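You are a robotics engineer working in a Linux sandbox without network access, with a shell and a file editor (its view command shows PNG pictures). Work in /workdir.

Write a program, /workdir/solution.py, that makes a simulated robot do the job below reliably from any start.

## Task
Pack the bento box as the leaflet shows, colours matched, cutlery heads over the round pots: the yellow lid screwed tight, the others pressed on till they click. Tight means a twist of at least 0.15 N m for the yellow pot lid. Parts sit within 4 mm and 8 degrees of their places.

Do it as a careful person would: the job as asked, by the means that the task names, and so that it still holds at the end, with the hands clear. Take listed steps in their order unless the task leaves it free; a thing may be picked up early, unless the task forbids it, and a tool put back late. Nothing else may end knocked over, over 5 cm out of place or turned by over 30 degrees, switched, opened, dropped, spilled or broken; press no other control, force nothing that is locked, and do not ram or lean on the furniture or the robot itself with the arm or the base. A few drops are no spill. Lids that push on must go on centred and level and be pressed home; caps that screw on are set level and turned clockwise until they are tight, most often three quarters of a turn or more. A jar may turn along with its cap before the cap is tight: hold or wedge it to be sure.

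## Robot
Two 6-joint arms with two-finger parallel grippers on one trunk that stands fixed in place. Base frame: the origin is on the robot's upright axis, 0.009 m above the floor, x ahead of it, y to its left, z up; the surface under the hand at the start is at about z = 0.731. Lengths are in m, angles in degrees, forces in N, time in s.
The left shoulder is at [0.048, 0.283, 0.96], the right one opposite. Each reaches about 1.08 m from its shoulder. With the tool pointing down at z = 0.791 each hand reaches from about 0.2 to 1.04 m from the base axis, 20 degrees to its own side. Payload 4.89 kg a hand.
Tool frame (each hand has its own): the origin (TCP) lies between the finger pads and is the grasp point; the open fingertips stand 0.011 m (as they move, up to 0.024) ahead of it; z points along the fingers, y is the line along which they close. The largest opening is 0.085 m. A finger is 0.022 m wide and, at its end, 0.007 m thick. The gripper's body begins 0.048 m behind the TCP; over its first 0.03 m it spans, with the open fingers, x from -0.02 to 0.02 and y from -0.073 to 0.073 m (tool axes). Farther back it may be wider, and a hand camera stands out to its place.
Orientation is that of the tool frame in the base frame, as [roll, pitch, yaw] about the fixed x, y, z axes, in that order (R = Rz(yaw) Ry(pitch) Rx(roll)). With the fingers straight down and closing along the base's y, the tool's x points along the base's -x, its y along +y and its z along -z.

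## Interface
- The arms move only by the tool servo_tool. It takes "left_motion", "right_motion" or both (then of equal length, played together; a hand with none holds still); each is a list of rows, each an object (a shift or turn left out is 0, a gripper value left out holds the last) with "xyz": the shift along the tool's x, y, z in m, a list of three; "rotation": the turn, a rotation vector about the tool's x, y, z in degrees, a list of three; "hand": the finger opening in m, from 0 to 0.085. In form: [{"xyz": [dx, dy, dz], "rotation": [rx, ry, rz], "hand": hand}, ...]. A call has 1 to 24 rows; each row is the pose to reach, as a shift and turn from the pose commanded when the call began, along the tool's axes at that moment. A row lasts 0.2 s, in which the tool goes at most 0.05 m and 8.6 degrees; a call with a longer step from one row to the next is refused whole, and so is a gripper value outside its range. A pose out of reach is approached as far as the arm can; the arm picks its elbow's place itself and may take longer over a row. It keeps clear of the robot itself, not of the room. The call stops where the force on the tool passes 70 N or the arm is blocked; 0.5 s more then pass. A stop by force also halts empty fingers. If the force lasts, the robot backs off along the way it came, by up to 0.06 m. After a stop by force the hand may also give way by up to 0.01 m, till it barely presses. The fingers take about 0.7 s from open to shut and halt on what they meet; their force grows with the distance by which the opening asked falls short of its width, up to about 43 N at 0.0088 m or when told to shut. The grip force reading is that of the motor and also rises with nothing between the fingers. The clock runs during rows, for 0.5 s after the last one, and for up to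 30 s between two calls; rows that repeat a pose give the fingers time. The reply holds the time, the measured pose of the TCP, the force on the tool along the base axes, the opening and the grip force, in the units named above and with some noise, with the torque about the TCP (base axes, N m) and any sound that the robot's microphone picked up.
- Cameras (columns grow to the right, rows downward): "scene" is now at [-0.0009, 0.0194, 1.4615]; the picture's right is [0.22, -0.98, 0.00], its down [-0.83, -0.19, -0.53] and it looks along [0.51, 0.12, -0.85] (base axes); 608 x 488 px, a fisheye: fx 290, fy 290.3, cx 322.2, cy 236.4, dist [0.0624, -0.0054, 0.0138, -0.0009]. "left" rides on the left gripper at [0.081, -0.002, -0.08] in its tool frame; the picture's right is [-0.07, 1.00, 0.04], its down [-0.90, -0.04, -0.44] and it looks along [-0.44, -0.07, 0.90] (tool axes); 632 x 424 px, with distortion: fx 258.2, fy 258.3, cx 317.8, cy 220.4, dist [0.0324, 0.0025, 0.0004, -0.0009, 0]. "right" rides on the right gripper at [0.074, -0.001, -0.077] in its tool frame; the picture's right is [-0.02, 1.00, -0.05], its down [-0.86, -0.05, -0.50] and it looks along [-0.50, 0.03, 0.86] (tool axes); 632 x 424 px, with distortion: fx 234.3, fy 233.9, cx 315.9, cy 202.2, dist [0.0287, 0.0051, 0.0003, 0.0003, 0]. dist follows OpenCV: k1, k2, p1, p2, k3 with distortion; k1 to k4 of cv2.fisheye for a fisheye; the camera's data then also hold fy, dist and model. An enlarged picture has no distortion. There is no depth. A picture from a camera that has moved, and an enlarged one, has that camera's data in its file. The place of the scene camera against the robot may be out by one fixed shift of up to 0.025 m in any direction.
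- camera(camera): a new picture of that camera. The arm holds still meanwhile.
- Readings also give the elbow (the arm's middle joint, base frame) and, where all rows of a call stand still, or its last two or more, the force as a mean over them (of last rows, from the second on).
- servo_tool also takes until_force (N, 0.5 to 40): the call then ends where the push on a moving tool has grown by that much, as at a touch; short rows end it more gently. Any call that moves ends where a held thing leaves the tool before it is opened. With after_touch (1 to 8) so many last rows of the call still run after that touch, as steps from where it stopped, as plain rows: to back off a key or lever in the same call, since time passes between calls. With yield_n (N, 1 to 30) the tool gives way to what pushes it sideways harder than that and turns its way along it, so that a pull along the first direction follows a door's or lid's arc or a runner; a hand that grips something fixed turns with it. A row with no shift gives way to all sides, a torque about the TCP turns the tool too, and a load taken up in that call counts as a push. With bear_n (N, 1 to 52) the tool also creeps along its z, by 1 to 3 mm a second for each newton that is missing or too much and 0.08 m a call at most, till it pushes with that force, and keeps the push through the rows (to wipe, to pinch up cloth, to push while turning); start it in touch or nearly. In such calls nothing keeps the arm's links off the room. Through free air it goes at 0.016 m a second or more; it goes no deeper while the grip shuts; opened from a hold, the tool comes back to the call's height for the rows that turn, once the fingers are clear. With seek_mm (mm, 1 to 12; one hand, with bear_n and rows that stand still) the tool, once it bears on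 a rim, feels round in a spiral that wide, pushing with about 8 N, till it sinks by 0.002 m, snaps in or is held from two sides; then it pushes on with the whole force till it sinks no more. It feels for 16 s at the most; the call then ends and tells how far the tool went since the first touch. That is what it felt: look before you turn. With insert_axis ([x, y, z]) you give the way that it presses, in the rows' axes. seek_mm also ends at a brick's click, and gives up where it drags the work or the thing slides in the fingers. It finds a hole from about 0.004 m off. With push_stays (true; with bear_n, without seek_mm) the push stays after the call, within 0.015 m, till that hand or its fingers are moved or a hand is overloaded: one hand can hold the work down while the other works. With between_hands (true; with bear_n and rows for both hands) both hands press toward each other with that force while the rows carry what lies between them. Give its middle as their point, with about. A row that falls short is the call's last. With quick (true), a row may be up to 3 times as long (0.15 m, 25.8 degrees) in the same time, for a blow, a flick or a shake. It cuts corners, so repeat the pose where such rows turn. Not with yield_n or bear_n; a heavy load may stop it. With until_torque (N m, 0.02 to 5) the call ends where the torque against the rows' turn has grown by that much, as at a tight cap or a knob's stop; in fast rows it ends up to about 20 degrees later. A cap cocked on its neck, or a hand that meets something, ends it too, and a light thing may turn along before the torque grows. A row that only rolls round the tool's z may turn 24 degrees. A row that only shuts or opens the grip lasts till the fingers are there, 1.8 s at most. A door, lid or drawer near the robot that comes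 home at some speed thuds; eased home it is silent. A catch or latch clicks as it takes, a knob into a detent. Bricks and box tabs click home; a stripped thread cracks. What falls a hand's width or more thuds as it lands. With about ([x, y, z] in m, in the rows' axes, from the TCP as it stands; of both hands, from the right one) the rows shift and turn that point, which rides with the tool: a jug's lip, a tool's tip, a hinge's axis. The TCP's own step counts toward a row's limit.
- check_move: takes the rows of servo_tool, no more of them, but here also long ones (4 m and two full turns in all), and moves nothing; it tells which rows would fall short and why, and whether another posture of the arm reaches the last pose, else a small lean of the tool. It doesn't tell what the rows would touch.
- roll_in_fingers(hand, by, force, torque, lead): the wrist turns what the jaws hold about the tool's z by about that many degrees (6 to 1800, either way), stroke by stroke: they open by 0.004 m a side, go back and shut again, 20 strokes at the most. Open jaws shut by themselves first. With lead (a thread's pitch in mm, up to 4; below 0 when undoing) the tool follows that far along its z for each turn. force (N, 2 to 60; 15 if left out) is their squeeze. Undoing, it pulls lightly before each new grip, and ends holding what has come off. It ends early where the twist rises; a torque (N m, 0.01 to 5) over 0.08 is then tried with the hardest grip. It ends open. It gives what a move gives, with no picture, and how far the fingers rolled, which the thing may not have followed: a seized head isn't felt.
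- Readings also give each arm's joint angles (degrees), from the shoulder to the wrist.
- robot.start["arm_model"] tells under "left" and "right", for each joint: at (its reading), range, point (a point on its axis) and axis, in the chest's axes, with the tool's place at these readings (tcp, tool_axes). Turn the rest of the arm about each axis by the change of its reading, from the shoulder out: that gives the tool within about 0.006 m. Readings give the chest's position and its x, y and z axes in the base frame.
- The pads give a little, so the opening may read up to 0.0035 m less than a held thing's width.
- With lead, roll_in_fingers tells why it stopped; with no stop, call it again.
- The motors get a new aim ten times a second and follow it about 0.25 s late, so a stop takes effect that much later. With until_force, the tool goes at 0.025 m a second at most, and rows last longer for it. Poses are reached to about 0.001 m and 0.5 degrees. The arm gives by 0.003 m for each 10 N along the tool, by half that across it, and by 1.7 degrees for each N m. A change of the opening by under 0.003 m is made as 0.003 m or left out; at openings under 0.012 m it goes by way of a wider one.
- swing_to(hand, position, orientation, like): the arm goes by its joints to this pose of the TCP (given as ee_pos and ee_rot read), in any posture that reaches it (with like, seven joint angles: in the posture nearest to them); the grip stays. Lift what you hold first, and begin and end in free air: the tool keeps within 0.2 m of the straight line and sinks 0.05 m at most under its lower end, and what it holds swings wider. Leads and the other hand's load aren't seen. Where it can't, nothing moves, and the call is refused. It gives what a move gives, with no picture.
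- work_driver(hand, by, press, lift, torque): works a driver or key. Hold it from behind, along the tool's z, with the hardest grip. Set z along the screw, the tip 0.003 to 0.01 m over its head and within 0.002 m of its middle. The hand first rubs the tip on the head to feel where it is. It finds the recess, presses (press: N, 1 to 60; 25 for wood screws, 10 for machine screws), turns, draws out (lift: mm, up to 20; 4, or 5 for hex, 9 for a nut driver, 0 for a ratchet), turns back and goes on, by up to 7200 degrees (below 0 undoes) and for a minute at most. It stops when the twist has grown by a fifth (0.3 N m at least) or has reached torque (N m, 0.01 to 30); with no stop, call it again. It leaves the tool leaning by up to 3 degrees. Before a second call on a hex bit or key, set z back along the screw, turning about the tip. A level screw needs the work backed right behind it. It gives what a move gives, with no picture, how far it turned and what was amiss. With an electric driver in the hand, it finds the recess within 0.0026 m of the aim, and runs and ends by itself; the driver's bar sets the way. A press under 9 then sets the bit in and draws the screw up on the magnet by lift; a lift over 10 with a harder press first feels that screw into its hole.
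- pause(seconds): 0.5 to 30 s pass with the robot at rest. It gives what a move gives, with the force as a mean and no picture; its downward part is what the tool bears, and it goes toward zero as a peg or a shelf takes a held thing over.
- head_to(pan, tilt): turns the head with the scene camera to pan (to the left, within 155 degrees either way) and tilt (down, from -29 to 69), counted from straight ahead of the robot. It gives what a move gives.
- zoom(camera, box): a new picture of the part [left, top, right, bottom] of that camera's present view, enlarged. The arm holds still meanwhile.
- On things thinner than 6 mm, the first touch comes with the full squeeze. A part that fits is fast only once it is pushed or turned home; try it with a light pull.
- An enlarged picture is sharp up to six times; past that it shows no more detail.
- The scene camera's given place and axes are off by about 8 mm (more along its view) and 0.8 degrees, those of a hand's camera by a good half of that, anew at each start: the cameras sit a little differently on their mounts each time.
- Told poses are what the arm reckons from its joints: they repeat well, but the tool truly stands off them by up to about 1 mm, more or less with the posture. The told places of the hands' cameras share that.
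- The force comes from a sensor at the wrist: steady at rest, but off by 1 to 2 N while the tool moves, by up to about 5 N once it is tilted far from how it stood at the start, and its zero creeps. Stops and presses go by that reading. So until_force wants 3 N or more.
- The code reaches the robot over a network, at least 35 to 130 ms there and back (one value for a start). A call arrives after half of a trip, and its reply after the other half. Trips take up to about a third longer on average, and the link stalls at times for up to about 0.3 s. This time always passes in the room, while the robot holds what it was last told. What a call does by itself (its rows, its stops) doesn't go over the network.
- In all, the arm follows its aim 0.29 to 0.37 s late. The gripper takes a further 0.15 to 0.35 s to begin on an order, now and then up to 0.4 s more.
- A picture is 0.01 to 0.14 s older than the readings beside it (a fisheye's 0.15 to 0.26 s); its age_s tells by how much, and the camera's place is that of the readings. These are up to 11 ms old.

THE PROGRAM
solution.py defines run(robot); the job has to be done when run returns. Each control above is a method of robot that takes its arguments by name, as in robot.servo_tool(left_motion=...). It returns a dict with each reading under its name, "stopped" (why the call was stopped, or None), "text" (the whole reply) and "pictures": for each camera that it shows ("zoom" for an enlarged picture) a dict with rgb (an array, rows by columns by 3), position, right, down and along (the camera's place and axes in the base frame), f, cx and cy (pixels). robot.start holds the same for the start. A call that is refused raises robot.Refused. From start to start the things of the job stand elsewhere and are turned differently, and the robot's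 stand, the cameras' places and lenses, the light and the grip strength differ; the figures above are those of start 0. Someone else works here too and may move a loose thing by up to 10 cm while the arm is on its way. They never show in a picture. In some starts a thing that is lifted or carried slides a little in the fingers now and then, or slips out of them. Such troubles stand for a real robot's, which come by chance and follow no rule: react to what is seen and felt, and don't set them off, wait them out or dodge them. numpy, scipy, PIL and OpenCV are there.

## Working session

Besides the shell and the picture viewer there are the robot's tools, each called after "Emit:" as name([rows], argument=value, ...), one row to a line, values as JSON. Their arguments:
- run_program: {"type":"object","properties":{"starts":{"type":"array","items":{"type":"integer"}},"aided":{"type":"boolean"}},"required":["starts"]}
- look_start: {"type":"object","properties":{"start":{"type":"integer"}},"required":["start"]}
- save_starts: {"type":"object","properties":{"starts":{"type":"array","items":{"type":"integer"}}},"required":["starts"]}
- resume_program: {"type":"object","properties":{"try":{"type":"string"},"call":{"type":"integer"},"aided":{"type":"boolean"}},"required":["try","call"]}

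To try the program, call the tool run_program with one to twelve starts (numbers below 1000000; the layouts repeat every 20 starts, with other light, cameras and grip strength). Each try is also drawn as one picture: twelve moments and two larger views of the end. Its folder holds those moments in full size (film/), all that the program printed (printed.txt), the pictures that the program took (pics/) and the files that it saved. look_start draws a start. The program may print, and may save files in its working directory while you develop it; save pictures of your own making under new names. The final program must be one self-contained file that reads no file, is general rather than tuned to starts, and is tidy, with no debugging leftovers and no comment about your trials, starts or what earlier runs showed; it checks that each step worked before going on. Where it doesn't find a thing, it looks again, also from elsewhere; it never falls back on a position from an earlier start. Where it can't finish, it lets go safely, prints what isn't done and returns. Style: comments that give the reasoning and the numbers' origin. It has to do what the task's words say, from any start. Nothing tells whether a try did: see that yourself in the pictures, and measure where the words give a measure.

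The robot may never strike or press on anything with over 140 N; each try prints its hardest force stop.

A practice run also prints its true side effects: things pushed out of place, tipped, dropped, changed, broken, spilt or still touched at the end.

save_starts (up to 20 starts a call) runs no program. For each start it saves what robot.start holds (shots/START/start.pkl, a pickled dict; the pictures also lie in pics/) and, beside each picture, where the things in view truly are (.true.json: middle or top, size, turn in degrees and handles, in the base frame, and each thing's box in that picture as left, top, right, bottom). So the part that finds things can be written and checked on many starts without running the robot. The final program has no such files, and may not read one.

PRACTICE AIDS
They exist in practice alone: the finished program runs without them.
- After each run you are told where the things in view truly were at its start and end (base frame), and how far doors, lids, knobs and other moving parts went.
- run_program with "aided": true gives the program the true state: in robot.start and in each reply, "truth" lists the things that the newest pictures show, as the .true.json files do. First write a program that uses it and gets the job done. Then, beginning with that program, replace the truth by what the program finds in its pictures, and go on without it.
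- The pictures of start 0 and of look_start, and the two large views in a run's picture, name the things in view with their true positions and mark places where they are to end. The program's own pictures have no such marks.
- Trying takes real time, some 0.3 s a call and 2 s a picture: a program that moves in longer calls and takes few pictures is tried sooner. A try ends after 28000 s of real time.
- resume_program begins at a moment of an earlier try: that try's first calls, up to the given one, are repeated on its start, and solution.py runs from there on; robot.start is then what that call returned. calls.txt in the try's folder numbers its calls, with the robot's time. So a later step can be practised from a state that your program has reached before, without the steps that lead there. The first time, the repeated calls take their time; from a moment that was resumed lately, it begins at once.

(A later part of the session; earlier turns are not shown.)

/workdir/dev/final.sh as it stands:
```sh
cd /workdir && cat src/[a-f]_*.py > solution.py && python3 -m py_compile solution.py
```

```bash
cd /workdir; awk '/== approach red lid/,/==== state/' runs/095_start304/detail.txt | grep -v "fit held" | cut -c1-190 | head -120
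```

```text
== approach red lid [527.1 -341.8 746.1] -0.0 merit 8.6 room 71.5
277 r move<take 10  p [527.1 -341.7 862.1] [179.9 0.2 119.9] F [-0.2 -0.2 0.1] T [0.05 0.02 0.02] w 85.3/0 
279 r move<take 10  p [527.1 -341.5 862.2] [179.8 0.2 179.9] F [-0.1 0.1 0.2] T [-0.03 0.01 0.04] w 66.3/0 
280 r feel<take 17 {'until_force': 4.0} p [526.6 -342.2 778.8] [179.8 0.1 -179.7] F [-0.4 -0.1 -0.2] T [0.05 -0.04 0.03] w 66.3/0 
    281 fit pin_down red lid 1.00 d [-0.2 0.2 0.0] [0.0 0.0 0.0] at [526.9 -341.6 746.1] -0.0
    278 fit pin_down red lid 0.96 d [0.6 -0.3 -0.6] [0.0 0.0 0.0] at [527.5 -341.9 745.6] -0.0
    278 fit pin_down red lid 0.96 d [5.7 -0.1 -8.0] [0.0 0.0 0.0] at [527.5 -341.9 745.6] -0.0
    278 fit pin_down red lid 0.96 d [-4.4 -0.5 6.9] [0.0 0.0 0.0] at [527.5 -341.9 745.5] -0.0
    281 fit pin_down red lid 1.00 d [-0.2 0.3 0.0] [0.0 0.0 0.0] at [527.3 -341.5 745.6] -0.0
282 r feel<<genexpr><take 3 {'until_force': 4.0} p [526.7 -341.1 769.8] [179.8 0.1 -179.7] F [-0.4 -0.4 0.0] T [0.06 -0.04 0.04] w 66.3/0 
283 r fingers<grips<take 2  p [526.8 -341.9 770.3] [179.8 0.1 179.8] F [-0.3 -0.2 0.5] T [-0.01 -0.02 0.03] w 53.6/34 
284 r move<rise<lift 5  p [526.7 -342.1 789.2] [179.8 0.1 179.8] F [-0.7 0.0 -0.2] T [0.01 -0.09 0.02] w 53.6/34 
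285 r move<lift<bring_in 7  p [527.5 -341.4 855.7] [179.9 -0.3 -179.7] F [-0.5 0.1 -0.2] T [-0.01 -0.04 0.01] w 53.6/34 
286 r move<travel<find_box 16  p [580.1 75.4 854.8] [179.9 0.0 -164.8] F [0.2 -0.3 -0.1] T [0.06 0.02 0.02] w 53.6/33 
    287 fit find_box box 0.99 d [0.2 -0.2 0.1] [0.0 0.0 0.0] at [589.6 77.9 746.2] 105.2
288 r move<sight<set_in 3  p [575.0 136.6 854.8] [179.9 0.0 -164.8] F [-0.3 0.1 -0.1] T [0.01 -0.02 0.02] w 53.6/34 
    287 fit remeasure salsa pot 0.92 d [0.1 -0.1 0.0] [0.0 0.0 0.0] at [531.9 124.5 750.2] -164.8
== held red lid seen [-0.2 0.2 -5.9] tilt 0.1
291 r move<set_in<bring_in 4  p [531.5 123.7 854.8] [179.9 0.0 -164.8] F [0.0 0.3 -0.3] T [-0.03 0.03 0.02] w 53.6/33 
292 r feel<lower 10 {'until_force': 4.0} p [531.4 124.1 816.8] [179.9 0.0 -164.8] F [-0.3 -0.3 0.2] T [0.04 -0.02 0.02] w 53.6/33 
293 r feel<set_down<lower 12 {'until_force': 4.0} p [531.6 124.3 800.0] [179.9 0.0 -164.8] F [0.0 -0.1 0.7] T [0.03 0.02 0.03] w 53.6/33 
== lower red lid False off [0.1 0.0 4.8] [-0.1 0.0 -0.0]
294 r move<set_in<bring_in 9  p [531.3 124.1 855.3] [179.9 0.0 -164.8] F [-0.3 0.3 -0.2] T [-0.04 0.00 0.04] w 53.6/33 
295 r move<travel<find_box 5  p [580.9 75.3 855.3] [-179.6 -0.1 -164.8] F [-0.2 0.2 0.2] T [-0.02 -0.01 0.02] w 53.6/34 
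    296 fit find_box box 1.00 d [0.1 0.2 0.1] [0.0 0.0 -0.0] at [589.4 77.9 746.2] 105.2
297 r move<sight<set_in 3  p [574.9 136.0 855.4] [-179.9 -0.1 -164.8] F [0.0 0.2 -0.1] T [-0.02 -0.01 0.02] w 53.6/33 
    296 fit remeasure salsa pot 1.00 d [-0.0 0.1 0.0] [0.0 0.0 -0.0] at [531.7 124.5 750.2] -164.8
== held red lid seen [-0.8 0.5 -5.4] tilt 1.9
300 r move<set_in<bring_in 4  p [530.1 123.6 855.2] [-179.7 1.6 -164.8] F [-0.2 0.3 -0.1] T [-0.02 0.00 0.02] w 53.6/33 
301 r feel<lower 10 {'until_force': 4.0} p [530.3 123.5 816.5] [-179.7 1.6 -164.8] F [0.1 0.0 -0.1] T [0.00 0.03 0.03] w 53.6/32 
302 r feel<set_down<lower 12 {'until_force': 4.0} p [530.8 123.8 800.1] [-179.8 1.6 -164.8] F [-0.5 -0.1 0.0] T [0.01 -0.05 0.04] w 53.6/33 
== lower red lid False off [-0.4 0.2 4.7] [0.2 0.2 -0.0]
303 r move<set_in<bring_in 9  p [530.5 123.3 855.5] [-179.7 1.6 -164.8] F [-0.2 0.1 -0.1] T [-0.02 -0.02 0.03] w 53.6/33 
304 r move<travel<find_box 5  p [580.5 75.4 855.5] [179.8 1.8 -164.8] F [-0.5 0.1 -0.1] T [-0.02 -0.04 0.03] w 53.6/33 
    305 fit find_box box 1.00 d [-0.0 -0.3 0.2] [0.0 0.0 0.0] at [589.6 78.0 746.4] 105.2
306 r move<sight<set_in 3  p [573.7 135.8 856.3] [-179.9 2.1 -164.8] F [-0.7 -0.2 0.2] T [0.02 -0.09 0.02] w 53.6/33 
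    305 fit remeasure salsa pot 0.95 d [1.1 0.5 0.0] [0.0 0.0 0.0] at [531.1 123.8 750.2] -164.8
== held red lid seen [-0.0 -0.4 -5.6] tilt 0.3
309 r move<set_in<bring_in 4  p [530.1 123.1 855.3] [179.9 1.8 -164.8] F [0.3 0.6 -0.1] T [-0.06 0.06 0.03] w 53.6/33 
310 r feel<lower 10 {'until_force': 4.0} p [529.2 123.1 816.9] [179.9 1.8 -164.7] F [-0.2 0.2 0.3] T [-0.02 0.01 0.03] w 53.6/33 
311 r feel<set_down<lower 12 {'until_force': 4.0} p [529.8 123.2 800.1] [179.9 1.8 -164.7] F [-0.3 0.0 0.1] T [0.00 -0.01 0.03] w 53.6/32 
== lower red lid False off [-0.2 0.1 4.7] [-0.1 0.0 -0.1]
312 r move<set_in<bring_in 9  p [529.6 122.8 854.8] [179.9 1.8 -164.7] F [0.0 0.0 -0.8] T [-0.01 0.02 0.00] w 53.6/33 
313 r fingers<grips<set_aside<bring_in 2  p [529.6 122.8 854.8] [179.9 1.8 -164.7] F [0.2 0.1 -0.2] T [-0.02 0.06 -0.01] w 53.6/32 
314 r move<travel<put_down 17  p [524.5 -341.7 855.7] [179.7 0.3 179.7] F [-0.4 0.3 0.2] T [-0.04 -0.05 0.04] w 53.6/33 
315 r move<put_down<set_aside 2  p [526.6 -341.4 855.9] [179.6 0.3 179.7] F [-0.4 0.3 0.4] T [-0.04 -0.05 0.03] w 53.6/33 
316 r feel<lower 19 {'until_force': 4.0} p [527.6 -342.1 782.8] [179.6 0.3 179.7] F [-0.2 0.3 -0.2] T [-0.03 0.00 0.02] w 53.6/33 
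317 r feel<set_down<lower 12 {'until_force': 4.0} p [526.6 -341.7 767.1] [179.6 0.3 179.7] F [-0.1 0.3 0.6] T [-0.03 -0.01 0.05] w 53.6/33 stopped in row 12 
== lower red lid True off [0.2 0.2 3.2] [-0.2 -0.2 0.1]
318 r fingers<let_go<set_aside<bring_in 2  p [526.6 -341.6 767.1] [-179.9 0.3 179.7] F [-0.6 0.2 0.2] T [-0.03 -0.05 0.04] w 57.3/0 
319 r move<withdraw<let_go 5  p [526.8 -341.6 782.0] [-179.9 0.4 179.7] F [-0.1 0.1 -0.2] T [-0.02 0.02 0.03] w 57.3/0 
320 r move<rise<withdraw 7  p [526.5 -341.5 863.2] [-179.9 0.4 179.7] F [-0.4 -0.1 -0.4] T [0.01 -0.01 0.00] w 57.3/0 
!!!! 320 the red lid does not go in; trying again
321 r move<withdraw 5  p [526.5 -341.5 877.8] [-179.9 0.4 179.7] F [-0.1 0.4 -0.3] T [-0.06 0.04 0.00] w 57.3/0 
322 r move<rise<withdraw 2  p [526.4 -341.6 887.4] [-179.9 0.3 179.7] F [-0.4 0.2 -0.2] T [-0.01 -0.06 0.01] w 57.3/0 
323 r move<travel<approach 10  p [469.1 -116.7 902.7] [-179.8 -0.1 179.7] F [-0.4 0.0 0.1] T [0.00 -0.03 0.04] w 85.3/0 
    324 search yellow lid [1.00 1.00 1.00 1.00 1.00 0.00] [467.0 -115.6 746.1] -0.0
    324 search overturned yellow lid [1.00 1.00 1.00 1.00 1.00] [466.9 -115.6 746.1] -0.0
    324 fit way_up other 0.00 d [0.0 0.0 0.0] [0.0 0.0 0.0] at [466.9 -115.6 746.1] -0.0
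325 r move<travel<approach 5  p [467.4 -115.5 863.1] [-179.8 -0.1 179.7] F [-0.2 0.0 0.3] T [-0.01 -0.02 0.04] w 85.3/0 
    326 search yellow lid [1.00 1.00 1.00 1.00 1.00 0.00] [467.1 -115.5 746.0] -0.0
    326 search overturned yellow lid [1.00 1.00 1.00 0.15 0.06 0.00] [466.9 -115.5 746.0] -0.0
    326 fit way_up other 0.00 d [0.0 0.0 0.0] [0.0 0.0 0.0] at [466.9 -115.5 746.1] -0.0
== approach yellow lid [467.1 -115.5 746.1] -0.0 merit 8.6 room 35.2
327 r move<take 10  p [467.5 -115.5 863.3] [179.8 0.0 -120.0] F [-0.4 0.2 -0.1] T [-0.03 0.00 0.01] w 85.3/0 
329 r move<take 10  p [467.2 -115.5 862.1] [179.8 -0.1 180.0] F [-0.6 0.0 -0.1] T [0.02 -0.06 0.03] w 58.0/0 
330 r feel<take 17 {'until_force': 4.0} p [467.4 -115.6 781.4] [179.8 -0.1 -179.9] F [0.0 0.4 0.2] T [-0.07 0.04 0.03] w 58.0/0 
    331 fit pin_down yellow lid 1.00 d [-0.4 -0.0 0.0] [0.0 0.0 0.0] at [466.7 -115.5 746.1] -0.0
    328 fit pin_down yellow lid 1.00 d [0.3 0.1 -0.5] [0.0 0.0 0.0] at [467.0 -115.4 745.6] -0.0
    328 fit pin_down yellow lid 1.00 d [5.2 0.3 -8.0] [0.0 0.0 0.0] at [467.0 -115.5 745.6] -0.0
    328 fit pin_down yellow lid 1.00 d [-4.6 -0.1 7.0] [0.0 0.0 0.0] at [467.0 -115.4 745.6] -0.0
    331 fit pin_down yellow lid 0.98 d [0.0 -0.1 0.0] [0.0 0.0 0.0] at [467.1 -115.5 745.6] -0.0
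332 r feel<<genexpr><take 4 {'until_force': 4.0} p [466.5 -115.7 771.3] [179.8 -0.1 -179.9] F [-0.3 0.3 -0.2] T [-0.03 -0.03 0.02] w 58.0/0 
333 r fingers<grips<take 2  p [466.5 -115.6 771.5] [179.8 -0.1 -179.9] F [-0.2 0.7 0.1] T [-0.05 -0.03 0.03] w 45.6/34 
334 r move<rise<lift 5  p [466.5 -115.5 791.8] [179.8 -0.1 -179.9] F [-0.2 0.2 -0.3] T [-0.04 0.00 0.02] w 45.6/34 
335 r move<lift<bring_in 7  p [466.4 -115.7 856.5] [179.8 -0.1 -179.9] F [-0.1 0.1 -0.5] T [0.01 0.01 0.02] w 45.6/34 
336 r move<travel<find_box 10  p [580.9 76.0 855.9] [-179.9 0.0 -165.0] F [-0.4 0.1 -0.2] T [-0.01 -0.06 0.02] w 45.6/34 
    337 fit find_box box 1.00 d [-0.2 0.1 0.2] [0.0 0.0 -0.0] at [589.6 77.8 746.3] 105.2
338 r move<sight<set_in 5  p [659.3 158.7 855.4] [-179.9 0.0 -165.0] F [-0.2 0.3 -0.3] T [-0.03 -0.02 0.01] w 45.6/34 
    337 fit remeasure dressing pot 0.79 d [0.4 -0.3 0.0] [0.0 0.0 0.0] at [615.4 147.4 750.2] -164.8
== held yellow lid seen [-0.2 0.7 -0.1] tilt 0.1
341 r move<set_in<bring_in 4  p [615.8 146.6 857.2] [-179.9 0.0 -165.0] F [0.3 0.6 0.0] T [-0.07 0.06 0.03] w 45.6/34 
342 r feel<lower 10 {'until_force': 4.0} p [615.8 147.0 818.7] [-179.9 0.0 -165.0] F [0.0 0.2 0.1] T [-0.03 0.03 0.04] w 45.6/34 
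343 r feel<set_down<lower 12 {'until_force': 4.0} p [615.3 146.8 811.4] [-179.9 0.0 -165.0] F [-0.2 0.4 1.3] T [-0.06 -0.02 0.05] w 45.6/34 stopped in row 8 (
== lower yellow lid True off [-0.1 0.1 -5.4] [0.1 0.0 0.2]
344 r bear<screw<bring_in 4 {'bear_n': 8} p [615.5 146.9 811.4] [180.0 0.1 -165.0] F [-1.4 -1.3 8.6] T [-0.04 0.04 0.05] w 45.6/34 
345 r screw<bring_in 8 {'bear_n': 8, 'until_torque': 0.15} p [615.8 147.6 811.1] [179.8 -0.1 147.3] F [-1.2 -0.9 8.6] T [0.04 -0.05 0.04] w 45.6/34 
346 r relax<let_go<bring_in 3  p [615.6 146.6 811.1] [179.9 -0.2 147.3] F [-0.2 0.6 2.2] T [0.04 -0.02 0.02] w 45.6/34 
347 r fingers<let_go<bring_in 2  p [615.5 146.3 809.9] [-179.8 0.0 147.3] F [-0.2 0.2 0.2] T [-0.04 -0.01 0.04] w 48.7/0 
348 r move<withdraw<let_go 5  p [615.1 146.3 825.1] [-179.8 0.0 147.3] F [-0.3 0.5 -0.5] T [-0.05 0.00 0.01] w 48.7/0 
349 r move<rise<withdraw 4  p [615.3 146.3 862.5] [-179.9 0.0 147.3] F [-0.2 0.0 -0.2] T [0.00 -0.01 0.02] w 48.7/0 
350 r move<lean_on 16  p [614.9 147.4 862.5] [-179.9 0.0 -108.0] F [-0.2 0.5 0.0] T [-0.07 0.00 0.03] w 48.7/0 
351 r fingers<lean_on<stroke<<genexpr> 2  p [614.9 147.4 862.5] [-179.9 0.0 -108.0] F [-0.1 0.5 -0.2] T [-0.06 0.01 0.03] w 0.0/28 
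352 r feel<lean_on 8 {'until_force': 4.0} p [615.7 147.3 823.5] [-179.9 0.0 -108.0] F [-0.1 0.2 0.3] T [-0.03 0.00 0.04] w 0.0/28 
353 r feel<lean_on 8 {'until_force': 4.0} p [615.3 147.6 820.8] [-179.9 0.0 -108.0] F [-0.3 0.1 0.6] T [-0.02 0.00 0.05] w 0.0/24 stopped in row 5 (
== lean yellow lid 4.8
354 r bear<screw<stroke<<genexpr><screw_tight 4 {'bear_n': 30} p [615.8 147.9 820.2] [-179.7 0.1 -108.1] F [-6.2 -5.0 28.8] T [-0.20 0.18 0.04] w 0.0/24 
355 r screw<stroke<<genexpr><screw_tight 24 {'bear_n': 30, 'until_torque': 0.12} p [618.0 146.8 819.0] [179.4 0.1 107.9] F [-0.4 -6.5 29.6] T [-0.20 0.01 0.02] w 0.0/24 
356 r relax<lift_off<stroke<<genexpr><screw_tight 3  p [617.6 146.9 819.2] [179.6 0.0 107.9] F [2.4 -1.2 13.7] T [-0.11 -0.09 0.03] w 0.0/24 
357 r relax<lift_off<stroke<<genexpr><screw_tight 3  p [616.5 146.5 819.3] [179.8 -0.1 108.0] F [0.9 2.1 5.9] T [-0.05 -0.05 0.03] w 0.0/24 
358 r move<rise<lift_off 3  p [615.8 146.4 830.5] [-179.9 0.0 108.0] F [-0.2 0.3 0.2] T [-0.03 -0.01 0.00] w 0.0/28 
359 r move<lean_on 22  p [615.5 147.0 831.1] [180.0 0.0 -108.1] F [-0.2 0.5 0.4] T [-0.06 -0.01 0.02] w 0.0/27 
360 r feel<lean_on 2 {'until_force': 4.0} p [615.4 147.1 824.3] [180.0 0.0 -108.2] F [-0.4 0.5 0.0] T [-0.08 -0.04 0.02] w 0.0/27 
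361 r feel<lean_on 9 {'until_force': 4.0} p [615.4 147.0 819.8] [180.0 0.0 -108.2] F [-0.3 0.4 1.3] T [-0.03 -0.03 0.06] w 0.0/23 stopped in row 7 (
== lean yellow lid 3.8
362 r bear<screw<stroke<<genexpr><screw_tight 4 {'bear_n': 30} p [615.7 147.4 818.9] [-179.6 0.2 -108.2] F [-4.4 -4.5 28.8] T [-0.20 0.06 0.05] w 0.0/24 
363 r screw<stroke<<genexpr><screw_tight 24 {'bear_n': 30, 'until_torque': 0.12} p [615.8 148.9 817.7] [179.6 0.0 108.1] F [-4.2 -2.3 29.7] T [-0.11 0.09 0.06] w 0.0/24 
364 r relax<lift_off<stroke<<genexpr><screw_tight 3  p [615.5 148.5 818.0] [179.5 -0.1 108.1] F [1.2 2.2 13.5] T [-0.01 -0.02 0.03] w 0.0/24 
365 r relax<lift_off<stroke<<genexpr><screw_tight 3  p [615.1 148.1 818.0] [179.8 0.0 108.0] F [0.1 1.0 6.4] T [-0.01 -0.03 0.03] w 0.0/23 
366 r move<rise<lift_off 3  p [614.8 147.6 829.7] [-179.9 0.1 108.0] F [-0.4 0.4 -0.1] T [-0.07 -0.03 0.02] w 0.0/27 
367 r move<lean_on 22  p [614.8 146.5 829.8] [179.8 -0.1 -108.0] F [-0.4 0.2 0.4] T [-0.02 -0.02 0.04] w 0.0/28 
368 r feel<lean_on 2 {'until_force': 4.0} p [615.8 147.8 824.1] [179.8 -0.2 -108.0] F [-0.3 0.4 0.5] T [-0.06 -0.03 0.04] w 0.0/28 
369 r feel<lean_on 9 {'until_force': 4.0} p [615.6 148.1 818.6] [179.8 -0.1 -108.0] F [-0.2 0.1 1.3] T [-0.03 -0.01 0.05] w 0.0/24 stopped in row 8 (
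== lean yellow lid 2.6
370 r bear<screw<stroke<<genexpr><screw_tight 4 {'bear_n': 30} p [616.0 148.1 817.9] [-179.9 0.1 -108.0] F [-6.4 -4.8 28.6] T [-0.22 0.10 0.05] w 0.0/24 
371 r screw<stroke<<genexpr><screw_tight 24 {'bear_n': 30, 'until_torque': 0.12} p [616.7 148.6 816.5] [179.8 -0.3 108.2] F [-4.7 -2.7 28.0] T [-0.16 0.04 0.07] w 0.0/24 
372 r relax<lift_off<stroke<<genexpr><screw_tight 3  p [616.6 148.6 816.7] [179.7 -0.3 108.2] F [0.7 0.8 13.4] T [-0.07 -0.09 0.04] w 0.0/24 
373 r relax<lift_off<stroke<<genexpr><screw_tight 3  p [615.8 147.9 817.0] [179.9 -0.3 108.1] F [0.9 1.2 6.0] T [-0.09 -0.07 0.04] w 0.0/24 
374 r move<rise<lift_off 3  p [614.8 146.7 828.8] [-179.8 -0.2 108.1] F [0.0 0.6 -0.1] T [-0.08 0.06 0.02] w 0.0/27 
375 r move<lean_on 22  p [615.0 147.4 828.4] [-179.8 -0.3 -108.1] F [-0.2 0.6 0.4] T [-0.04 -0.02 0.03] w 0.0/27 
```

```bash
cd /workdir; grep -n "click" src/c_hands.py; grep "bear<press_home" runs/095_start301/detail.txt | cut -c1-40,140-300; for d in runs/095_*; do echo $d; grep "until_torque': 0.24" $d/detail.txt | cut -c1-260; done
```

```text
55:        self.clicks, self.holding, self.aim = 0, None, np.eye(4)
68:        self.clicks += bool(re.search('heard:.*(click|snap)', reply['text']))
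359 r bear<press_home 8 {'bear_n': 15} pap
392 r bear<press_home 8 {'bear_n': 15} pp
425 r bear<press_home 8 {'bear_n': 15} p
426 r bear<press_home 8 {'bear_n': 30} p
556 l bear<press_home 8 {'bear_n': 15} p
557 l bear<press_home 8 {'bear_n': 30} p
runs/095_start281
321 r screw<stroke<<genexpr><screw_tight 24 {'bear_n': 52, 'until_torque': 0.24} p [416.4 71.3 811.3] [-179.8 0.4 -116.3] F [-1.7 -0.8 3.1] T [-0.02 0.09 -0.01] w 0.0/20 stopped in row 3 (right hand): the torque grew by the amount asked; the commanded pose is 
runs/095_start301
323 r screw<stroke<<genexpr><screw_tight 24 {'bear_n': 52, 'until_torque': 0.24} p [417.5 70.2 810.6] [-179.8 0.3 -117.9] F [-1.5 0.6 3.8] T [-0.03 -0.11 -0.02] w 0.0/21 stopped in row 3 (right hand): the torque grew by the amount asked; the commanded pose is 
runs/095_start304
385 r screw<stroke<<genexpr><screw_tight 24 {'bear_n': 52, 'until_torque': 0.24} p [616.6 148.2 815.8] [-179.6 0.6 -119.6] F [-1.1 -0.3 3.5] T [-0.07 -0.02 0.02] w 0.0/24 stopped in row 3 (right hand): the torque grew by the amount asked; the commanded pose is
runs/095_start321
355 r screw<stroke<<genexpr><screw_tight 24 {'bear_n': 52, 'until_torque': 0.24} p [507.9 54.2 810.8] [-179.8 0.2 -118.5] F [-0.2 -0.4 6.7] T [-0.11 -0.06 0.01] w 0.0/26 stopped in row 3 (right hand): the torque grew by the amount asked; the commanded pose is 
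```

```bash
cd /workdir; for d in runs/095_*; do echo $d heard: $(grep -c "heard:.*\(click\|snap\)" $d/detail.txt); done; grep -ho "heard:[^|]*" runs/095_*/detail.txt | sort | uniq -c; sh dev/final.sh; wc -l solution.py; awk 'length>100' solution.py; diff /tmp/solution_094_final.py solution.py; grep -n "open(\|pickle\|imwrite\|truth" solution.py
```

```text
runs/095_start281 heard: 4
runs/095_start301 heard: 4
runs/095_start304 heard: 4
runs/095_start321 heard: 4
     16 heard: snap
2077 solution.py
1604a1605,1628
>     def behind_wall(self, name, pose, eye):
>         """The share of a part that the box's wall hides from the eye.  Such lines of sight pass
>         the rim's level on the other side of the wall."""
>         sights = self.hull(SHAPES[name], pose) - eye
>         crossings = eye + sights * (self.table + BOX_HEIGHT * self.mm - eye[2]) / sights[:, 2:]
>         return np.mean([self.in_box(pose_of(point)) != self.in_box(pose) for point in crossings])
> 
>     def pin_down(self, name, pose, side_view, low_view):
>         """The exact pose of the part under the hand, if it is still there."""
>         shape, eye = SHAPES[name], low_view.pose[:3, 3]
>         seen, support = fit_standing(shape, self.scale, [low_view], pose, rise=0)
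>         # A part may stand higher or lower than was thought, and so elsewhere on the line of sight.
>         # The view from the side tells its level to within 2 mm.
>         fits = [fit_standing(shape, self.scale, [side_view, low_view],
>                              pose_of(depth * MM * unit(seen[:3, 3] - eye)) @ seen, rise=5)
>                 for depth in (0, -9, 9)]
>         level = max(fits, key=lambda entry: entry[1])[0]
>         support = max(support, fit_standing(shape, self.scale, [low_view], level, rise=0)[1])
>         if support >= LIKELY and apart(seen, pose) <= 4 * MM:
>             return level if abs(level - seen)[2, 3] > 3 * MM else seen
>         if self.behind_wall(name, pose, eye) < 1 / 3:       # or else the low view proves nothing
>             self.doubt(name, pose, 'is no longer where it was seen')
>         return pose
> 
1615,1626c1639
<         low_view = hand.look(self.hull(shape, pose, 12))
<         seen, support = fit_standing(shape, self.scale, [low_view], pose, rise=0)
<         if support < LIKELY or apart(seen, pose) > 4 * MM:
<             self.doubt(name, pose, 'is no longer where it was seen')
<         # A part may stand higher or lower than was thought, and so elsewhere on the line of sight.
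<         # The view from the side tells its level to within 2 mm.
<         sight = unit(seen[:3, 3] - low_view.pose[:3, 3])
<         fits = [fit_standing(shape, self.scale, [side_view, low_view],
<                              pose_of(depth * MM * sight) @ seen, rise=5) for depth in (0, -9, 9)]
<         level = max(fits, key=lambda entry: entry[1])[0]
<         if abs(level - seen)[2, 3] > 3 * MM:
<             seen = level
---
>         seen = self.pin_down(name, pose, side_view, hand.look(self.hull(shape, pose, 12)))
```

Emit:
run_program(starts=[310,311,312,314,315,316,318,319,341,344,360,362])

```text
start 310: the program ran to its end; ended at 1048 s after 561 calls; force stops 0; side effects: none; picture: runs/096_start310/film.png
truly, at the start (base frame, m): bento box middle [0.481, 0.038, 0.787], turned -84.0 degrees; ice pack middle [0.326, 0.045, 0.772], turned -4.0 degrees; divider middle [0.509, -0.191, 0.777], turned 118.0 degrees; divider middle [0.543, -0.173, 0.777], turned 118.0 degrees; lettuce tub middle [0.637, -0.342, 0.769], turned -44.0 degrees; mince tub middle [0.264, -0.214, 0.769], turned -111.0 degrees; salsa pot middle [0.509, -0.461, 0.769], turned -159.0 degrees; dressing pot middle [0.324, -0.104, 0.769], turned -84.0 degrees; travel fork middle [0.361, 0.534, 0.753], turned 11.0 degrees; travel spoon middle [0.273, 0.128, 0.753], turned -99.0 degrees; cutlery rest middle [0.419, 0.305, 0.756], turned -58.0 degrees; green tub lid middle [0.537, -0.366, 0.754], turned -100.0 degrees; brown tub lid middle [0.383, -0.479, 0.754], turned -12.0 degrees; red pot lid middle [0.4, -0.304, 0.754], turned -135.0 degrees; yellow pot lid middle [0.354, -0.18, 0.754], turned -108.0 degrees; bento lid middle [0.614, 0.366, 0.768],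 turned 56.0 degrees
truly, at the end (base frame, m): bento box middle [0.482, 0.039, 0.787], turned -83.0 degrees; divider middle [0.489, -0.024, 0.776], turned 98.0 degrees; divider middle [0.475, 0.1, 0.776], turned 96.0 degrees; lettuce tub middle [0.52, 0.108, 0.773], turned -83.0 degrees; travel fork middle [0.498, 0.042, 0.813], turned -83.0 degrees; cutlery rest middle [0.482, 0.04, 0.807], turned -83.0 degrees; yellow pot lid middle [0.445, -0.028, 0.791], turned 20.0 degrees; bento lid middle [0.482, 0.039, 0.836], turned -83.0 degrees; divider rack middle [0.526, -0.182, 0.758], turned -62.0 degrees
The bento box is packed and shut.

start 311: the program ran to its end; ended at 1292 s after 722 calls; force stops 0; side effects: none; picture: runs/096_start311/film.png
truly, at the start (base frame, m): bento box middle [0.571, 0.138, 0.783], turned 8.0 degrees; ice pack middle [0.347, 0.139, 0.768], turned -155.0 degrees; divider middle [0.573, -0.13, 0.774], turned 88.0 degrees; divider middle [0.613, -0.12, 0.774], turned 87.0 degrees; lettuce tub middle [0.511, -0.238, 0.765], turned 147.0 degrees; mince tub middle [0.382, -0.059, 0.765], turned 88.0 degrees; salsa pot middle [0.389, -0.35, 0.765], turned -16.0 degrees; dressing pot middle [0.661, -0.042, 0.765], turned -9.0 degrees; travel fork middle [0.278, 0.462, 0.749], turned -93.0 degrees; travel spoon middle [0.326, 0.314, 0.749], turned 99.0 degrees; cutlery rest middle [0.412, 0.426, 0.752], turned -88.0 degrees; green tub lid middle [0.359, -0.184, 0.75], turned 109.0 degrees; brown tub lid middle [0.492, -0.106, 0.75], turned 75.0 degrees; red pot lid middle [0.692, -0.205, 0.75], turned 78.0 degrees; yellow pot lid middle [0.464, -0.385, 0.75], turned -92.0 degrees; bento lid middle [0.589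, 0.409, 0.764], turned -90.0 degrees
truly, at the end (base frame, m): bento box middle [0.52, 0.154, 0.783], turned 8.0 degrees; divider middle [0.584, 0.163, 0.772], turned 7.0 degrees; dressing pot middle [0.59, 0.117, 0.769], turned -99.0 degrees; bento lid middle [0.52, 0.154, 0.833], turned -172.0 degrees
the views of the box do not agree; looking again
the lettuce tub slipped in the fingers; trying again
the red lid slipped in the fingers; trying again
the overturned red lid slipped in the fingers; trying again
the red lid has to be set down for another grasp; trying again
the fork has to be set down for another grasp; trying again
The bento box is packed and shut.

start 312: the program ran to its end; ended at 1185 s after 604 calls; force stops 0; side effects: none; picture: runs/096_start312/film.png
truly, at the start (base frame, m): bento box middle [0.62, 0.082, 0.77], turned 18.0 degrees; ice pack middle [0.41, -0.021, 0.755], turned 13.0 degrees; divider middle [0.502, -0.219, 0.76], turned 141.0 degrees; divider middle [0.526, -0.189, 0.76], turned 141.0 degrees; lettuce tub middle [0.649, -0.153, 0.751], turned -82.0 degrees; mince tub middle [0.564, -0.105, 0.751], turned 48.0 degrees; salsa pot middle [0.731, -0.116, 0.751], turned -93.0 degrees; dressing pot middle [0.72, -0.032, 0.751], turned 43.0 degrees; travel fork middle [0.393, 0.192, 0.736], turned -85.0 degrees; travel spoon middle [0.342, 0.445, 0.736], turned 97.0 degrees; cutlery rest middle [0.469, 0.326, 0.738], turned -74.0 degrees; green tub lid middle [0.794, -0.189, 0.737], turned -148.0 degrees; brown tub lid middle [0.823, -0.364, 0.737], turned 2.0 degrees; red pot lid middle [0.609, -0.481, 0.737], turned 117.0 degrees; yellow pot lid middle [0.648, -0.257, 0.737], turned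 -103.0 degrees; bento lid middle [0.627, 0.4, 0.75], turned 99.0 degrees
truly, at the end (base frame, m): bento box middle [0.624, 0.081, 0.77], turned 19.0 degrees; ice pack middle [0.625, 0.08, 0.759], turned 19.0 degrees; lettuce tub middle [0.549, 0.104, 0.756], turned 19.0 degrees; mince tub middle [0.579, 0.016, 0.756], turned 19.0 degrees; salsa pot middle [0.669, 0.146, 0.756], turned -167.0 degrees; dressing pot middle [0.701, 0.058, 0.756], turned 31.0 degrees; cutlery rest middle [0.625, 0.081, 0.79], turned 19.0 degrees; green tub lid middle [0.549, 0.104, 0.774], turned -161.0 degrees; bento lid middle [0.624, 0.081, 0.819], turned -161.0 degrees
the salsa pot is no longer where it was seen; trying again
the spoon has to be set down for another grasp; trying again
The bento box is packed and shut.

start 314: the program ran to its end; ended at 1043 s after 568 calls; force stops 0; side effects: none; picture: runs/096_start314/film.png
truly, at the start (base frame, m): bento box middle [0.587, 0.004, 0.766], turned -8.0 degrees; ice pack middle [0.397, -0.012, 0.752], turned -176.0 degrees; divider middle [0.529, 0.179, 0.757], turned -169.0 degrees; divider middle [0.507, 0.226, 0.752], turned -169.0 degrees; lettuce tub middle [0.644, -0.168, 0.75], turned 60.0 degrees; mince tub middle [0.382, -0.204, 0.75], turned -103.0 degrees; salsa pot middle [0.606, -0.264, 0.75], turned -141.0 degrees; dressing pot middle [0.754, -0.341, 0.75], turned 151.0 degrees; travel fork middle [0.369, 0.324, 0.736], turned 91.0 degrees; travel spoon middle [0.402, 0.131, 0.736], turned 40.0 degrees; cutlery rest middle [0.446, 0.334, 0.738], turned -95.0 degrees; green tub lid middle [0.427, -0.483, 0.737], turned 113.0 degrees; brown tub lid middle [0.516, -0.302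, 0.737], turned 40.0 degrees; red pot lid middle [0.367, -0.345, 0.737], turned 16.0 degrees; yellow pot lid middle [0.589, -0.352, 0.737], turned 15.0 degrees; bento lid middle [0.638, 0.416, 0.749], turned -78.0 degrees
truly, at the end (base frame, m): bento box middle [0.589, 0.004, 0.766], turned -8.0 degrees; ice pack middle [0.589, 0.003, 0.756], turned -8.0 degrees; divider middle [0.535, 0.011, 0.756], turned 172.0 degrees; divider middle [0.645, -0.005, 0.756], turned 173.0 degrees; lettuce tub middle [0.539, 0.052, 0.753], turned -8.0 degrees; travel fork middle [0.59, 0.017, 0.789], turned -8.0 degrees; travel spoon middle [0.588, -0.009, 0.789], turned -8.0 degrees; cutlery rest middle [0.59, 0.003, 0.784], turned -8.0 degrees; bento lid middle [0.589, 0.004, 0.81], turned -8.0 degrees
the cutlery rest slipped in the fingers; trying again
The bento box is packed and shut.

start 315: the program ran to its end; ended at 1161 s after 626 calls; force stops 0; side effects: none; picture: runs/096_start315/film.png
truly, at the start (base frame, m): bento box middle [0.645, 0.052, 0.772], turned 83.0 degrees; ice pack middle [0.413, 0.005, 0.757], turned 128.0 degrees; divider middle [0.398, -0.168, 0.762], turned -86.0 degrees; divider middle [0.361, -0.171, 0.762], turned -86.0 degrees; lettuce tub middle [0.558, -0.218, 0.754], turned 81.0 degrees; mince tub middle [0.513, -0.323, 0.754], turned 19.0 degrees; salsa pot middle [0.634, -0.113, 0.754], turned -5.0 degrees; dressing pot middle [0.521, -0.113, 0.754], turned -144.0 degrees; travel fork middle [0.396, 0.225, 0.739], turned -86.0 degrees; travel spoon middle [0.492, 0.502, 0.739], turned 10.0 degrees; cutlery rest middle [0.504, 0.336, 0.741], turned -102.0 degrees; green tub lid middle [0.684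, -0.399, 0.74], turned 75.0 degrees; brown tub lid middle [0.322, -0.37, 0.74], turned -54.0 degrees; red pot lid middle [0.711, -0.241, 0.74], turned -42.0 degrees; yellow pot lid middle [0.501, -0.422, 0.74], turned -98.0 degrees; bento lid middle [0.681, 0.332, 0.753], turned -100.0 degrees
truly, at the end (base frame, m): bento box middle [0.649, 0.053, 0.772], turned 83.0 degrees; ice pack middle [0.648, 0.054, 0.761], turned 83.0 degrees; salsa pot middle [0.612, 0.119, 0.758], turned -72.0 degrees; dressing pot middle [0.702, 0.109, 0.758], turned -157.0 degrees; travel spoon middle [0.664, 0.052, 0.797], turned 83.0 degrees; cutlery rest middle [0.65, 0.053, 0.791], turned 83.0 degrees; red pot lid middle [0.612, 0.119, 0.776], turned -49.0 degrees; bento lid middle [0.649, 0.053, 0.82], turned -97.0 degrees
the brown lid has to be set down for another grasp; trying again
The bento box is packed and shut.

start 316: the program ran to its end; ended at 1083 s after 572 calls; force stops 0; side effects: none; picture: runs/096_start316/film.png
truly, at the start (base frame, m): bento box middle [0.516, 0.04, 0.768], turned 79.0 degrees; ice pack middle [0.667, -0.011, 0.754], turned -172.0 degrees; divider middle [0.641, -0.17, 0.759], turned 97.0 degrees; divider middle [0.678, -0.166, 0.759], turned 97.0 degrees; lettuce tub middle [0.388, -0.132, 0.751], turned -82.0 degrees; mince tub middle [0.846, -0.26, 0.751], turned -160.0 degrees; salsa pot middle [0.556, -0.26, 0.751], turned -98.0 degrees; dressing pot middle [0.454, -0.427, 0.751], turned 109.0 degrees; travel fork middle [0.389, 0.484, 0.736], turned -70.0 degrees; travel spoon middle [0.396, 0.198, 0.736], turned -84.0 degrees; cutlery rest middle [0.486, 0.314, 0.738], turned -95.0 degrees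; green tub lid middle [0.484, -0.185, 0.737], turned -103.0 degrees; brown tub lid middle [0.674, -0.33, 0.737], turned -47.0 degrees; red pot lid middle [0.507, -0.354, 0.737], turned -93.0 degrees; yellow pot lid middle [0.58, -0.177, 0.737], turned -151.0 degrees; bento lid middle [0.663, 0.387, 0.75], turned -94.0 degrees
truly, at the end (base frame, m): bento box middle [0.521, 0.037, 0.768], turned 80.0 degrees; ice pack middle [0.522, 0.037, 0.758], turned -100.0 degrees; divider middle [0.532, 0.097, 0.758], turned -100.0 degrees; divider middle [0.51, -0.022, 0.758], turned -101.0 degrees; lettuce tub middle [0.467, -0.014, 0.755], turned 80.0 degrees; mince tub middle [0.553, -0.03, 0.755], turned -100.0 degrees; salsa pot middle [0.489, 0.104, 0.755], turned -108.0 degrees; travel fork middle [0.506, 0.038, 0.793], turned 80.0 degrees; travel spoon middle [0.534, 0.034, 0.793], turned 79.0 degrees; cutlery rest middle [0.521, 0.037, 0.787], turned 79.0 degrees; green tub lid middle [0.467, -0.014, 0.772], turned -100.0 degrees; brown tub lid middle [0.553, -0.03, 0.772], turned 79.0 degrees; red pot lid middle [0.489, 0.104, 0.772], turned -103.0 degrees; yellow pot lid middle [0.576, 0.089, 0.772], turned -42.0 degrees; bento lid middle [0.521, 0.037, 0.815], turned -100.0 degrees
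The bento box is packed and shut.

start 318: the program ran to its end; ended at 1031 s after 576 calls; force stops 0; side effects: none; picture: runs/096_start318/film.png
truly, at the start (base frame, m): bento box middle [0.584, 0.051, 0.776], turned -3.0 degrees; ice pack middle [0.299, 0.088, 0.762], turned 175.0 degrees; divider middle [0.369, -0.16, 0.762], turned 88.0 degrees; divider middle [0.425, -0.145, 0.767], turned 89.0 degrees; lettuce tub middle [0.477, -0.071, 0.759], turned -16.0 degrees; mince tub middle [0.537, -0.16, 0.759], turned -61.0 degrees; salsa pot middle [0.505, -0.339, 0.759], turned 162.0 degrees; dressing pot middle [0.495, -0.26, 0.759], turned -136.0 degrees; travel fork middle [0.318, 0.411, 0.745], turned 99.0 degrees; travel spoon middle [0.343, 0.185, 0.745], turned 98.0 degrees; cutlery rest middle [0.418, 0.112, 0.747], turned 96.0 degrees; green tub lid middle [0.694, -0.116, 0.746], turned -150.0 degrees; brown tub lid middle [0.409, -0.263, 0.746], turned -154.0 degrees; red pot lid middle [0.691, -0.347, 0.746], turned 36.0 degrees; yellow pot lid middle [0.33, -0.119, 0.746], turned -92.0 degrees; bento lid middle [0.576, 0.387, 0.758], turned 61.0 degrees
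truly, at the end (base frame, m): bento box middle [0.585, 0.053, 0.776], turned -3.0 degrees; divider middle [0.643, 0.049, 0.766], turned -2.0 degrees; divider middle [0.531, 0.056, 0.766], turned -4.0 degrees; lettuce tub middle [0.531, 0.098, 0.763], turned -3.0 degrees; mince tub middle [0.526, 0.015, 0.763], turned -3.0 degrees; salsa pot middle [0.644, 0.091, 0.763], turned -111.0 degrees; dressing pot middle [0.641, 0.009, 0.763], turned -53.0 degrees; cutlery rest middle [0.585, 0.053, 0.794], turned -3.0 degrees; green tub lid middle [0.531, 0.098, 0.779], turned 177.0 degrees; brown tub lid middle [0.526, 0.015, 0.779], turned 177.0 degrees; red pot lid middle [0.644, 0.091, 0.779], turned 124.0 degrees; yellow pot lid middle [0.641, 0.009, 0.779], turned -100.0 degrees; bento lid middle [0.585, 0.053, 0.82], turned -3.0 degrees
the fork has to be set down for another grasp; trying again
The bento box is packed and shut.

start 319: the program ran to its end; ended at 1144 s after 620 calls; force stops 0; side effects: none; picture: runs/096_start319/film.png
truly, at the start (base frame, m): bento box middle [0.533, -0.032, 0.774], turned -116.0 degrees; ice pack middle [0.37, -0.04, 0.76], turned 7.0 degrees; divider middle [0.601, -0.225, 0.765], turned 105.0 degrees; divider middle [0.641, -0.227, 0.765], turned 105.0 degrees; lettuce tub middle [0.671, -0.098, 0.757], turned -119.0 degrees; mince tub middle [0.385, -0.485, 0.757], turned 168.0 degrees; salsa pot middle [0.43, -0.588, 0.757], turned 99.0 degrees; dressing pot middle [0.833, -0.334, 0.757], turned -147.0 degrees; travel fork middle [0.351, 0.167, 0.742], turned -57.0 degrees; travel spoon middle [0.328, 0.404, 0.742], turned 95.0 degrees; cutlery rest middle [0.408, 0.276, 0.745], turned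 -85.0 degrees; green tub lid middle [0.444, -0.356, 0.743], turned -140.0 degrees; brown tub lid middle [0.389, -0.222, 0.743], turned 94.0 degrees; red pot lid middle [0.67, -0.334, 0.743], turned -152.0 degrees; yellow pot lid middle [0.665, -0.444, 0.743], turned -54.0 degrees; bento lid middle [0.62, 0.33, 0.756], turned 111.0 degrees
truly, at the end (base frame, m): bento box middle [0.536, -0.029, 0.774], turned -117.0 degrees; ice pack middle [0.537, -0.029, 0.764], turned 63.0 degrees; divider middle [0.511, -0.081, 0.764], turned -117.0 degrees; divider middle [0.563, 0.023, 0.764], turned -116.0 degrees; lettuce tub middle [0.602, 0.005, 0.761], turned -117.0 degrees; dressing pot middle [0.472, -0.062, 0.761], turned 123.0 degrees; travel fork middle [0.549, -0.036, 0.799], turned -117.0 degrees; travel spoon middle [0.525, -0.023, 0.799], turned -117.0 degrees; cutlery rest middle [0.537, -0.029, 0.793], turned -117.0 degrees; green tub lid middle [0.602, 0.005, 0.778], turned -116.0 degrees; brown tub lid middle [0.525, 0.044, 0.778], turned -117.0 degrees; red pot lid middle [0.548, -0.101, 0.778], turned -179.0 degrees; yellow pot lid middle [0.472, -0.062, 0.778], turned 144.0 degrees; bento lid middle [0.536, -0.029, 0.821], turned -117.0 degrees
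the mince tub slipped in the fingers; trying again
the spoon has to be set down for another grasp; trying again
The bento box is packed and shut.

start 341: the program ran to its end; ended at 1065 s after 572 calls; force stops 0; side effects: none; picture: runs/096_start341/film.png
truly, at the start (base frame, m): bento box middle [0.474, 0.026, 0.778], turned 180.0 degrees; ice pack middle [0.309, -0.051, 0.764], turned 1.0 degrees; divider middle [0.425, -0.519, 0.769], turned -48.0 degrees; divider middle [0.398, -0.544, 0.769], turned -48.0 degrees; lettuce tub middle [0.529, -0.24, 0.761], turned 106.0 degrees; mince tub middle [0.33, -0.218, 0.761], turned -40.0 degrees; salsa pot middle [0.618, -0.139, 0.761], turned -33.0 degrees; dressing pot middle [0.389, -0.396, 0.761], turned 44.0 degrees; travel fork middle [0.354, 0.366, 0.746], turned -102.0 degrees; travel spoon middle [0.342, 0.156, 0.746], turned 72.0 degrees; cutlery rest middle [0.481, 0.337, 0.749], turned -97.0 degrees; green tub lid middle [0.648, -0.463, 0.747], turned -33.0 degrees; brown tub lid middle [0.558, -0.367, 0.747], turned -79.0 degrees; red pot lid middle [0.456, -0.109, 0.747], turned 178.0 degrees; yellow pot lid middle [0.417, -0.309, 0.747], turned -177.0 degrees; bento lid middle [0.631, 0.279, 0.76], turned -100.0 degrees
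truly, at the end (base frame, m): bento box middle [0.476, 0.029, 0.778], turned 180.0 degrees; lettuce tub middle [0.536, -0.015, 0.765], turned 179.0 degrees; salsa pot middle [0.417, -0.014, 0.765], turned 57.0 degrees; travel fork middle [0.476, 0.014, 0.803], turned 180.0 degrees; travel spoon middle [0.476, 0.042, 0.803], turned 180.0 degrees; cutlery rest middle [0.476, 0.029, 0.797], turned 180.0 degrees; brown tub lid middle [0.536, 0.072, 0.782], turned -1.0 degrees; red pot lid middle [0.417, -0.014, 0.782], turned -17.0 degrees; bento lid middle [0.476, 0.029, 0.825], turned 180.0 degrees; divider rack middle [0.411, -0.532, 0.751], turned 132.0 degrees
the ice pack is no longer where it was seen; trying again
The bento box is packed and shut.

start 344: the program ran to its end; ended at 1148 s after 616 calls; force stops 0; side effects: none; picture: runs/096_start344/film.png
truly, at the start (base frame, m): bento box middle [0.589, 0.079, 0.783], turned 105.0 degrees; ice pack middle [0.451, 0.013, 0.768], turned 21.0 degrees; divider middle [0.74, -0.12, 0.774], turned 88.0 degrees; divider middle [0.777, -0.121, 0.774], turned 88.0 degrees; lettuce tub middle [0.615, -0.111, 0.765], turned 60.0 degrees; mince tub middle [0.542, -0.211, 0.765], turned -15.0 degrees; salsa pot middle [0.768, 0.03, 0.765], turned 77.0 degrees; dressing pot middle [0.556, -0.428, 0.765], turned 49.0 degrees; travel fork middle [0.386, 0.455, 0.751], turned -84.0 degrees; travel spoon middle [0.399, 0.23, 0.751], turned 101.0 degrees; cutlery rest middle [0.529, 0.363, 0.753], turned -99.0 degrees; green tub lid middle [0.746, -0.262, 0.752], turned -85.0 degrees; brown tub lid middle [0.646, -0.238, 0.752], turned 178.0 degrees; red pot lid middle [0.527, -0.342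, 0.752], turned 41.0 degrees; yellow pot lid middle [0.467, -0.116, 0.752], turned 91.0 degrees; bento lid middle [0.717, 0.413, 0.764], turned -1.0 degrees
truly, at the end (base frame, m): bento box middle [0.592, 0.08, 0.783], turned 105.0 degrees; divider middle [0.577, 0.137, 0.773], turned -74.0 degrees; divider middle [0.607, 0.022, 0.773], turned -75.0 degrees; lettuce tub middle [0.565, 0.011, 0.77], turned -75.0 degrees; salsa pot middle [0.533, 0.125, 0.77], turned 91.0 degrees; cutlery rest middle [0.591, 0.08, 0.802], turned 105.0 degrees; bento lid middle [0.592, 0.08, 0.83], turned -75.0 degrees
the mince tub slipped in the fingers; trying again
the cutlery rest slipped in the fingers; trying again
the box lid slipped in the fingers; trying again
The bento box is packed and shut.

start 360: the program ran to its end; ended at 1027 s after 580 calls; force stops 0; side effects: none; picture: runs/096_start360/film.png
truly, at the start (base frame, m): bento box middle [0.504, 0.025, 0.769], turned -91.0 degrees; ice pack middle [0.371, -0.044, 0.754], turned 178.0 degrees; divider middle [0.541, -0.193, 0.76], turned 81.0 degrees; divider middle [0.578, -0.199, 0.76], turned 81.0 degrees; lettuce tub middle [0.671, -0.272, 0.751], turned 143.0 degrees; mince tub middle [0.34, -0.192, 0.751], turned -157.0 degrees; salsa pot middle [0.396, -0.312, 0.751], turned -88.0 degrees; dressing pot middle [0.668, -0.004, 0.751], turned 33.0 degrees; travel fork middle [0.345, 0.497, 0.736], turned -89.0 degrees; travel spoon middle [0.428, 0.261, 0.736], turned -77.0 degrees; cutlery rest middle [0.558, 0.434, 0.739], turned -11.0 degrees; green tub lid middle [0.474, -0.16, 0.737], turned -109.0 degrees; brown tub lid middle [0.717, -0.443, 0.737], turned 179.0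 degrees; red pot lid middle [0.502, -0.358, 0.737], turned -173.0 degrees; yellow pot lid middle [0.54, -0.463, 0.737], turned -97.0 degrees; bento lid middle [0.598, 0.269, 0.75], turned 3.0 degrees
truly, at the end (base frame, m): bento box middle [0.505, 0.025, 0.769], turned -91.0 degrees; ice pack middle [0.504, 0.025, 0.758], turned 89.0 degrees; divider middle [0.506, 0.087, 0.758], turned 88.0 degrees; divider middle [0.503, -0.035, 0.758], turned 90.0 degrees; lettuce tub middle [0.551, 0.085, 0.755], turned -91.0 degrees; mince tub middle [0.461, 0.087, 0.755], turned -91.0 degrees; salsa pot middle [0.549, -0.038, 0.755], turned -89.0 degrees; dressing pot middle [0.459, -0.036, 0.755], turned 24.0 degrees; travel spoon middle [0.491, 0.026, 0.795], turned -91.0 degrees; cutlery rest middle [0.505, 0.026, 0.789], turned -91.0 degrees; green tub lid middle [0.551, 0.085, 0.773], turned -91.0 degrees; brown tub lid middle [0.461, 0.087, 0.773], turned -91.0 degrees; red pot lid middle [0.549, -0.038, 0.773], turned -174.0 degrees; yellow pot lid middle [0.459, -0.036, 0.773], turned 114.0 degrees; bento lid middle [0.505, 0.025, 0.817], turned 89.0 degrees
the mince tub slipped in the fingers; trying again
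The bento box is packed and shut.

start 362: the program ran to its end; ended at 1007 s after 571 calls; force stops 0; side effects: none; picture: runs/096_start362/film.png
truly, at the start (base frame, m): bento box middle [0.68, 0.01, 0.769], turned -95.0 degrees; ice pack middle [0.539, 0.074, 0.754], turned 163.0 degrees; divider middle [0.487, -0.132, 0.759], turned -4.0 degrees; divider middle [0.496, -0.171, 0.759], turned -4.0 degrees; lettuce tub middle [0.61, -0.198, 0.751], turned 62.0 degrees; mince tub middle [0.81, -0.157, 0.751], turned -109.0 degrees; salsa pot middle [0.734, -0.363, 0.751], turned 88.0 degrees; dressing pot middle [0.72, -0.186, 0.751], turned 103.0 degrees; travel fork middle [0.5, 0.459, 0.736], turned -86.0 degrees; travel spoon middle [0.469, 0.129, 0.736], turned -105.0 degrees; cutlery rest middle [0.569, 0.324, 0.738], turned -99.0 degrees; green tub lid middle [0.512, -0.42, 0.737], turned 51.0 degrees; brown tub lid middle [0.56, -0.298, 0.737], turned 176.0 degrees; red pot lid middle [0.805, -0.439, 0.737], turned 3.0 degrees; yellow pot lid middle [0.722, -0.526, 0.737], turned 158.0 degrees; bento lid middle [0.751, 0.328, 0.75], turned 180.0 degrees
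truly, at the end (base frame, m): bento box middle [0.684, 0.01, 0.769], turned -96.0 degrees; ice pack middle [0.683, 0.011, 0.758], turned 84.0 degrees; divider middle [0.691, 0.073, 0.758], turned 83.0 degrees; divider middle [0.677, -0.05, 0.758], turned 85.0 degrees; lettuce tub middle [0.736, 0.067, 0.755], turned 84.0 degrees; mince tub middle [0.646, 0.077, 0.755], turned -96.0 degrees; salsa pot middle [0.723, -0.057, 0.755], turned 82.0 degrees; dressing pot middle [0.633, -0.046, 0.755], turned 89.0 degrees; travel fork middle [0.699, 0.011, 0.795], turned -96.0 degrees; travel spoon middle [0.67, 0.013, 0.795], turned -96.0 degrees; cutlery rest middle [0.685, 0.011, 0.789], turned -96.0 degrees; brown tub lid middle [0.646, 0.077, 0.773], turned -97.0 degrees; red pot lid middle [0.723, -0.057, 0.773], turned -3.0 degrees; bento lid middle [0.684, 0.01, 0.818], turned -96.0 degrees
The bento box is packed and shut.
```

```bash
cd /workdir; cp solution.py /tmp/solution_096_final.py; cmp solution.py runs/096_start362/solution.py && echo "same as run"; python3 dev/last.py 096; python3 - <<'E'
import cv2,numpy as np
im=cv2.imread('/tmp/m.png'); cv2.imwrite('/tmp/m096.png',im[im.max((1,2))>0])
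E
for d in runs/096_*; do echo ${d: -3} slips $(grep -c slipped $d/printed.txt) calls-after-last-picture $(tac $d/calls.txt | grep -n -m1 zoom | cut -d: -f1); done
```

```text
same as run
310 slips 0 calls-after-last-picture 18
311 slips 3 calls-after-last-picture 17
312 slips 0 calls-after-last-picture 18
314 slips 1 calls-after-last-picture 17
315 slips 0 calls-after-last-picture 17
316 slips 0 calls-after-last-picture 18
318 slips 0 calls-after-last-picture 17
319 slips 1 calls-after-last-picture 18
341 slips 0 calls-after-last-picture 17
344 slips 3 calls-after-last-picture 17
360 slips 1 calls-after-last-picture 22
362 slips 0 calls-after-last-picture 19
```

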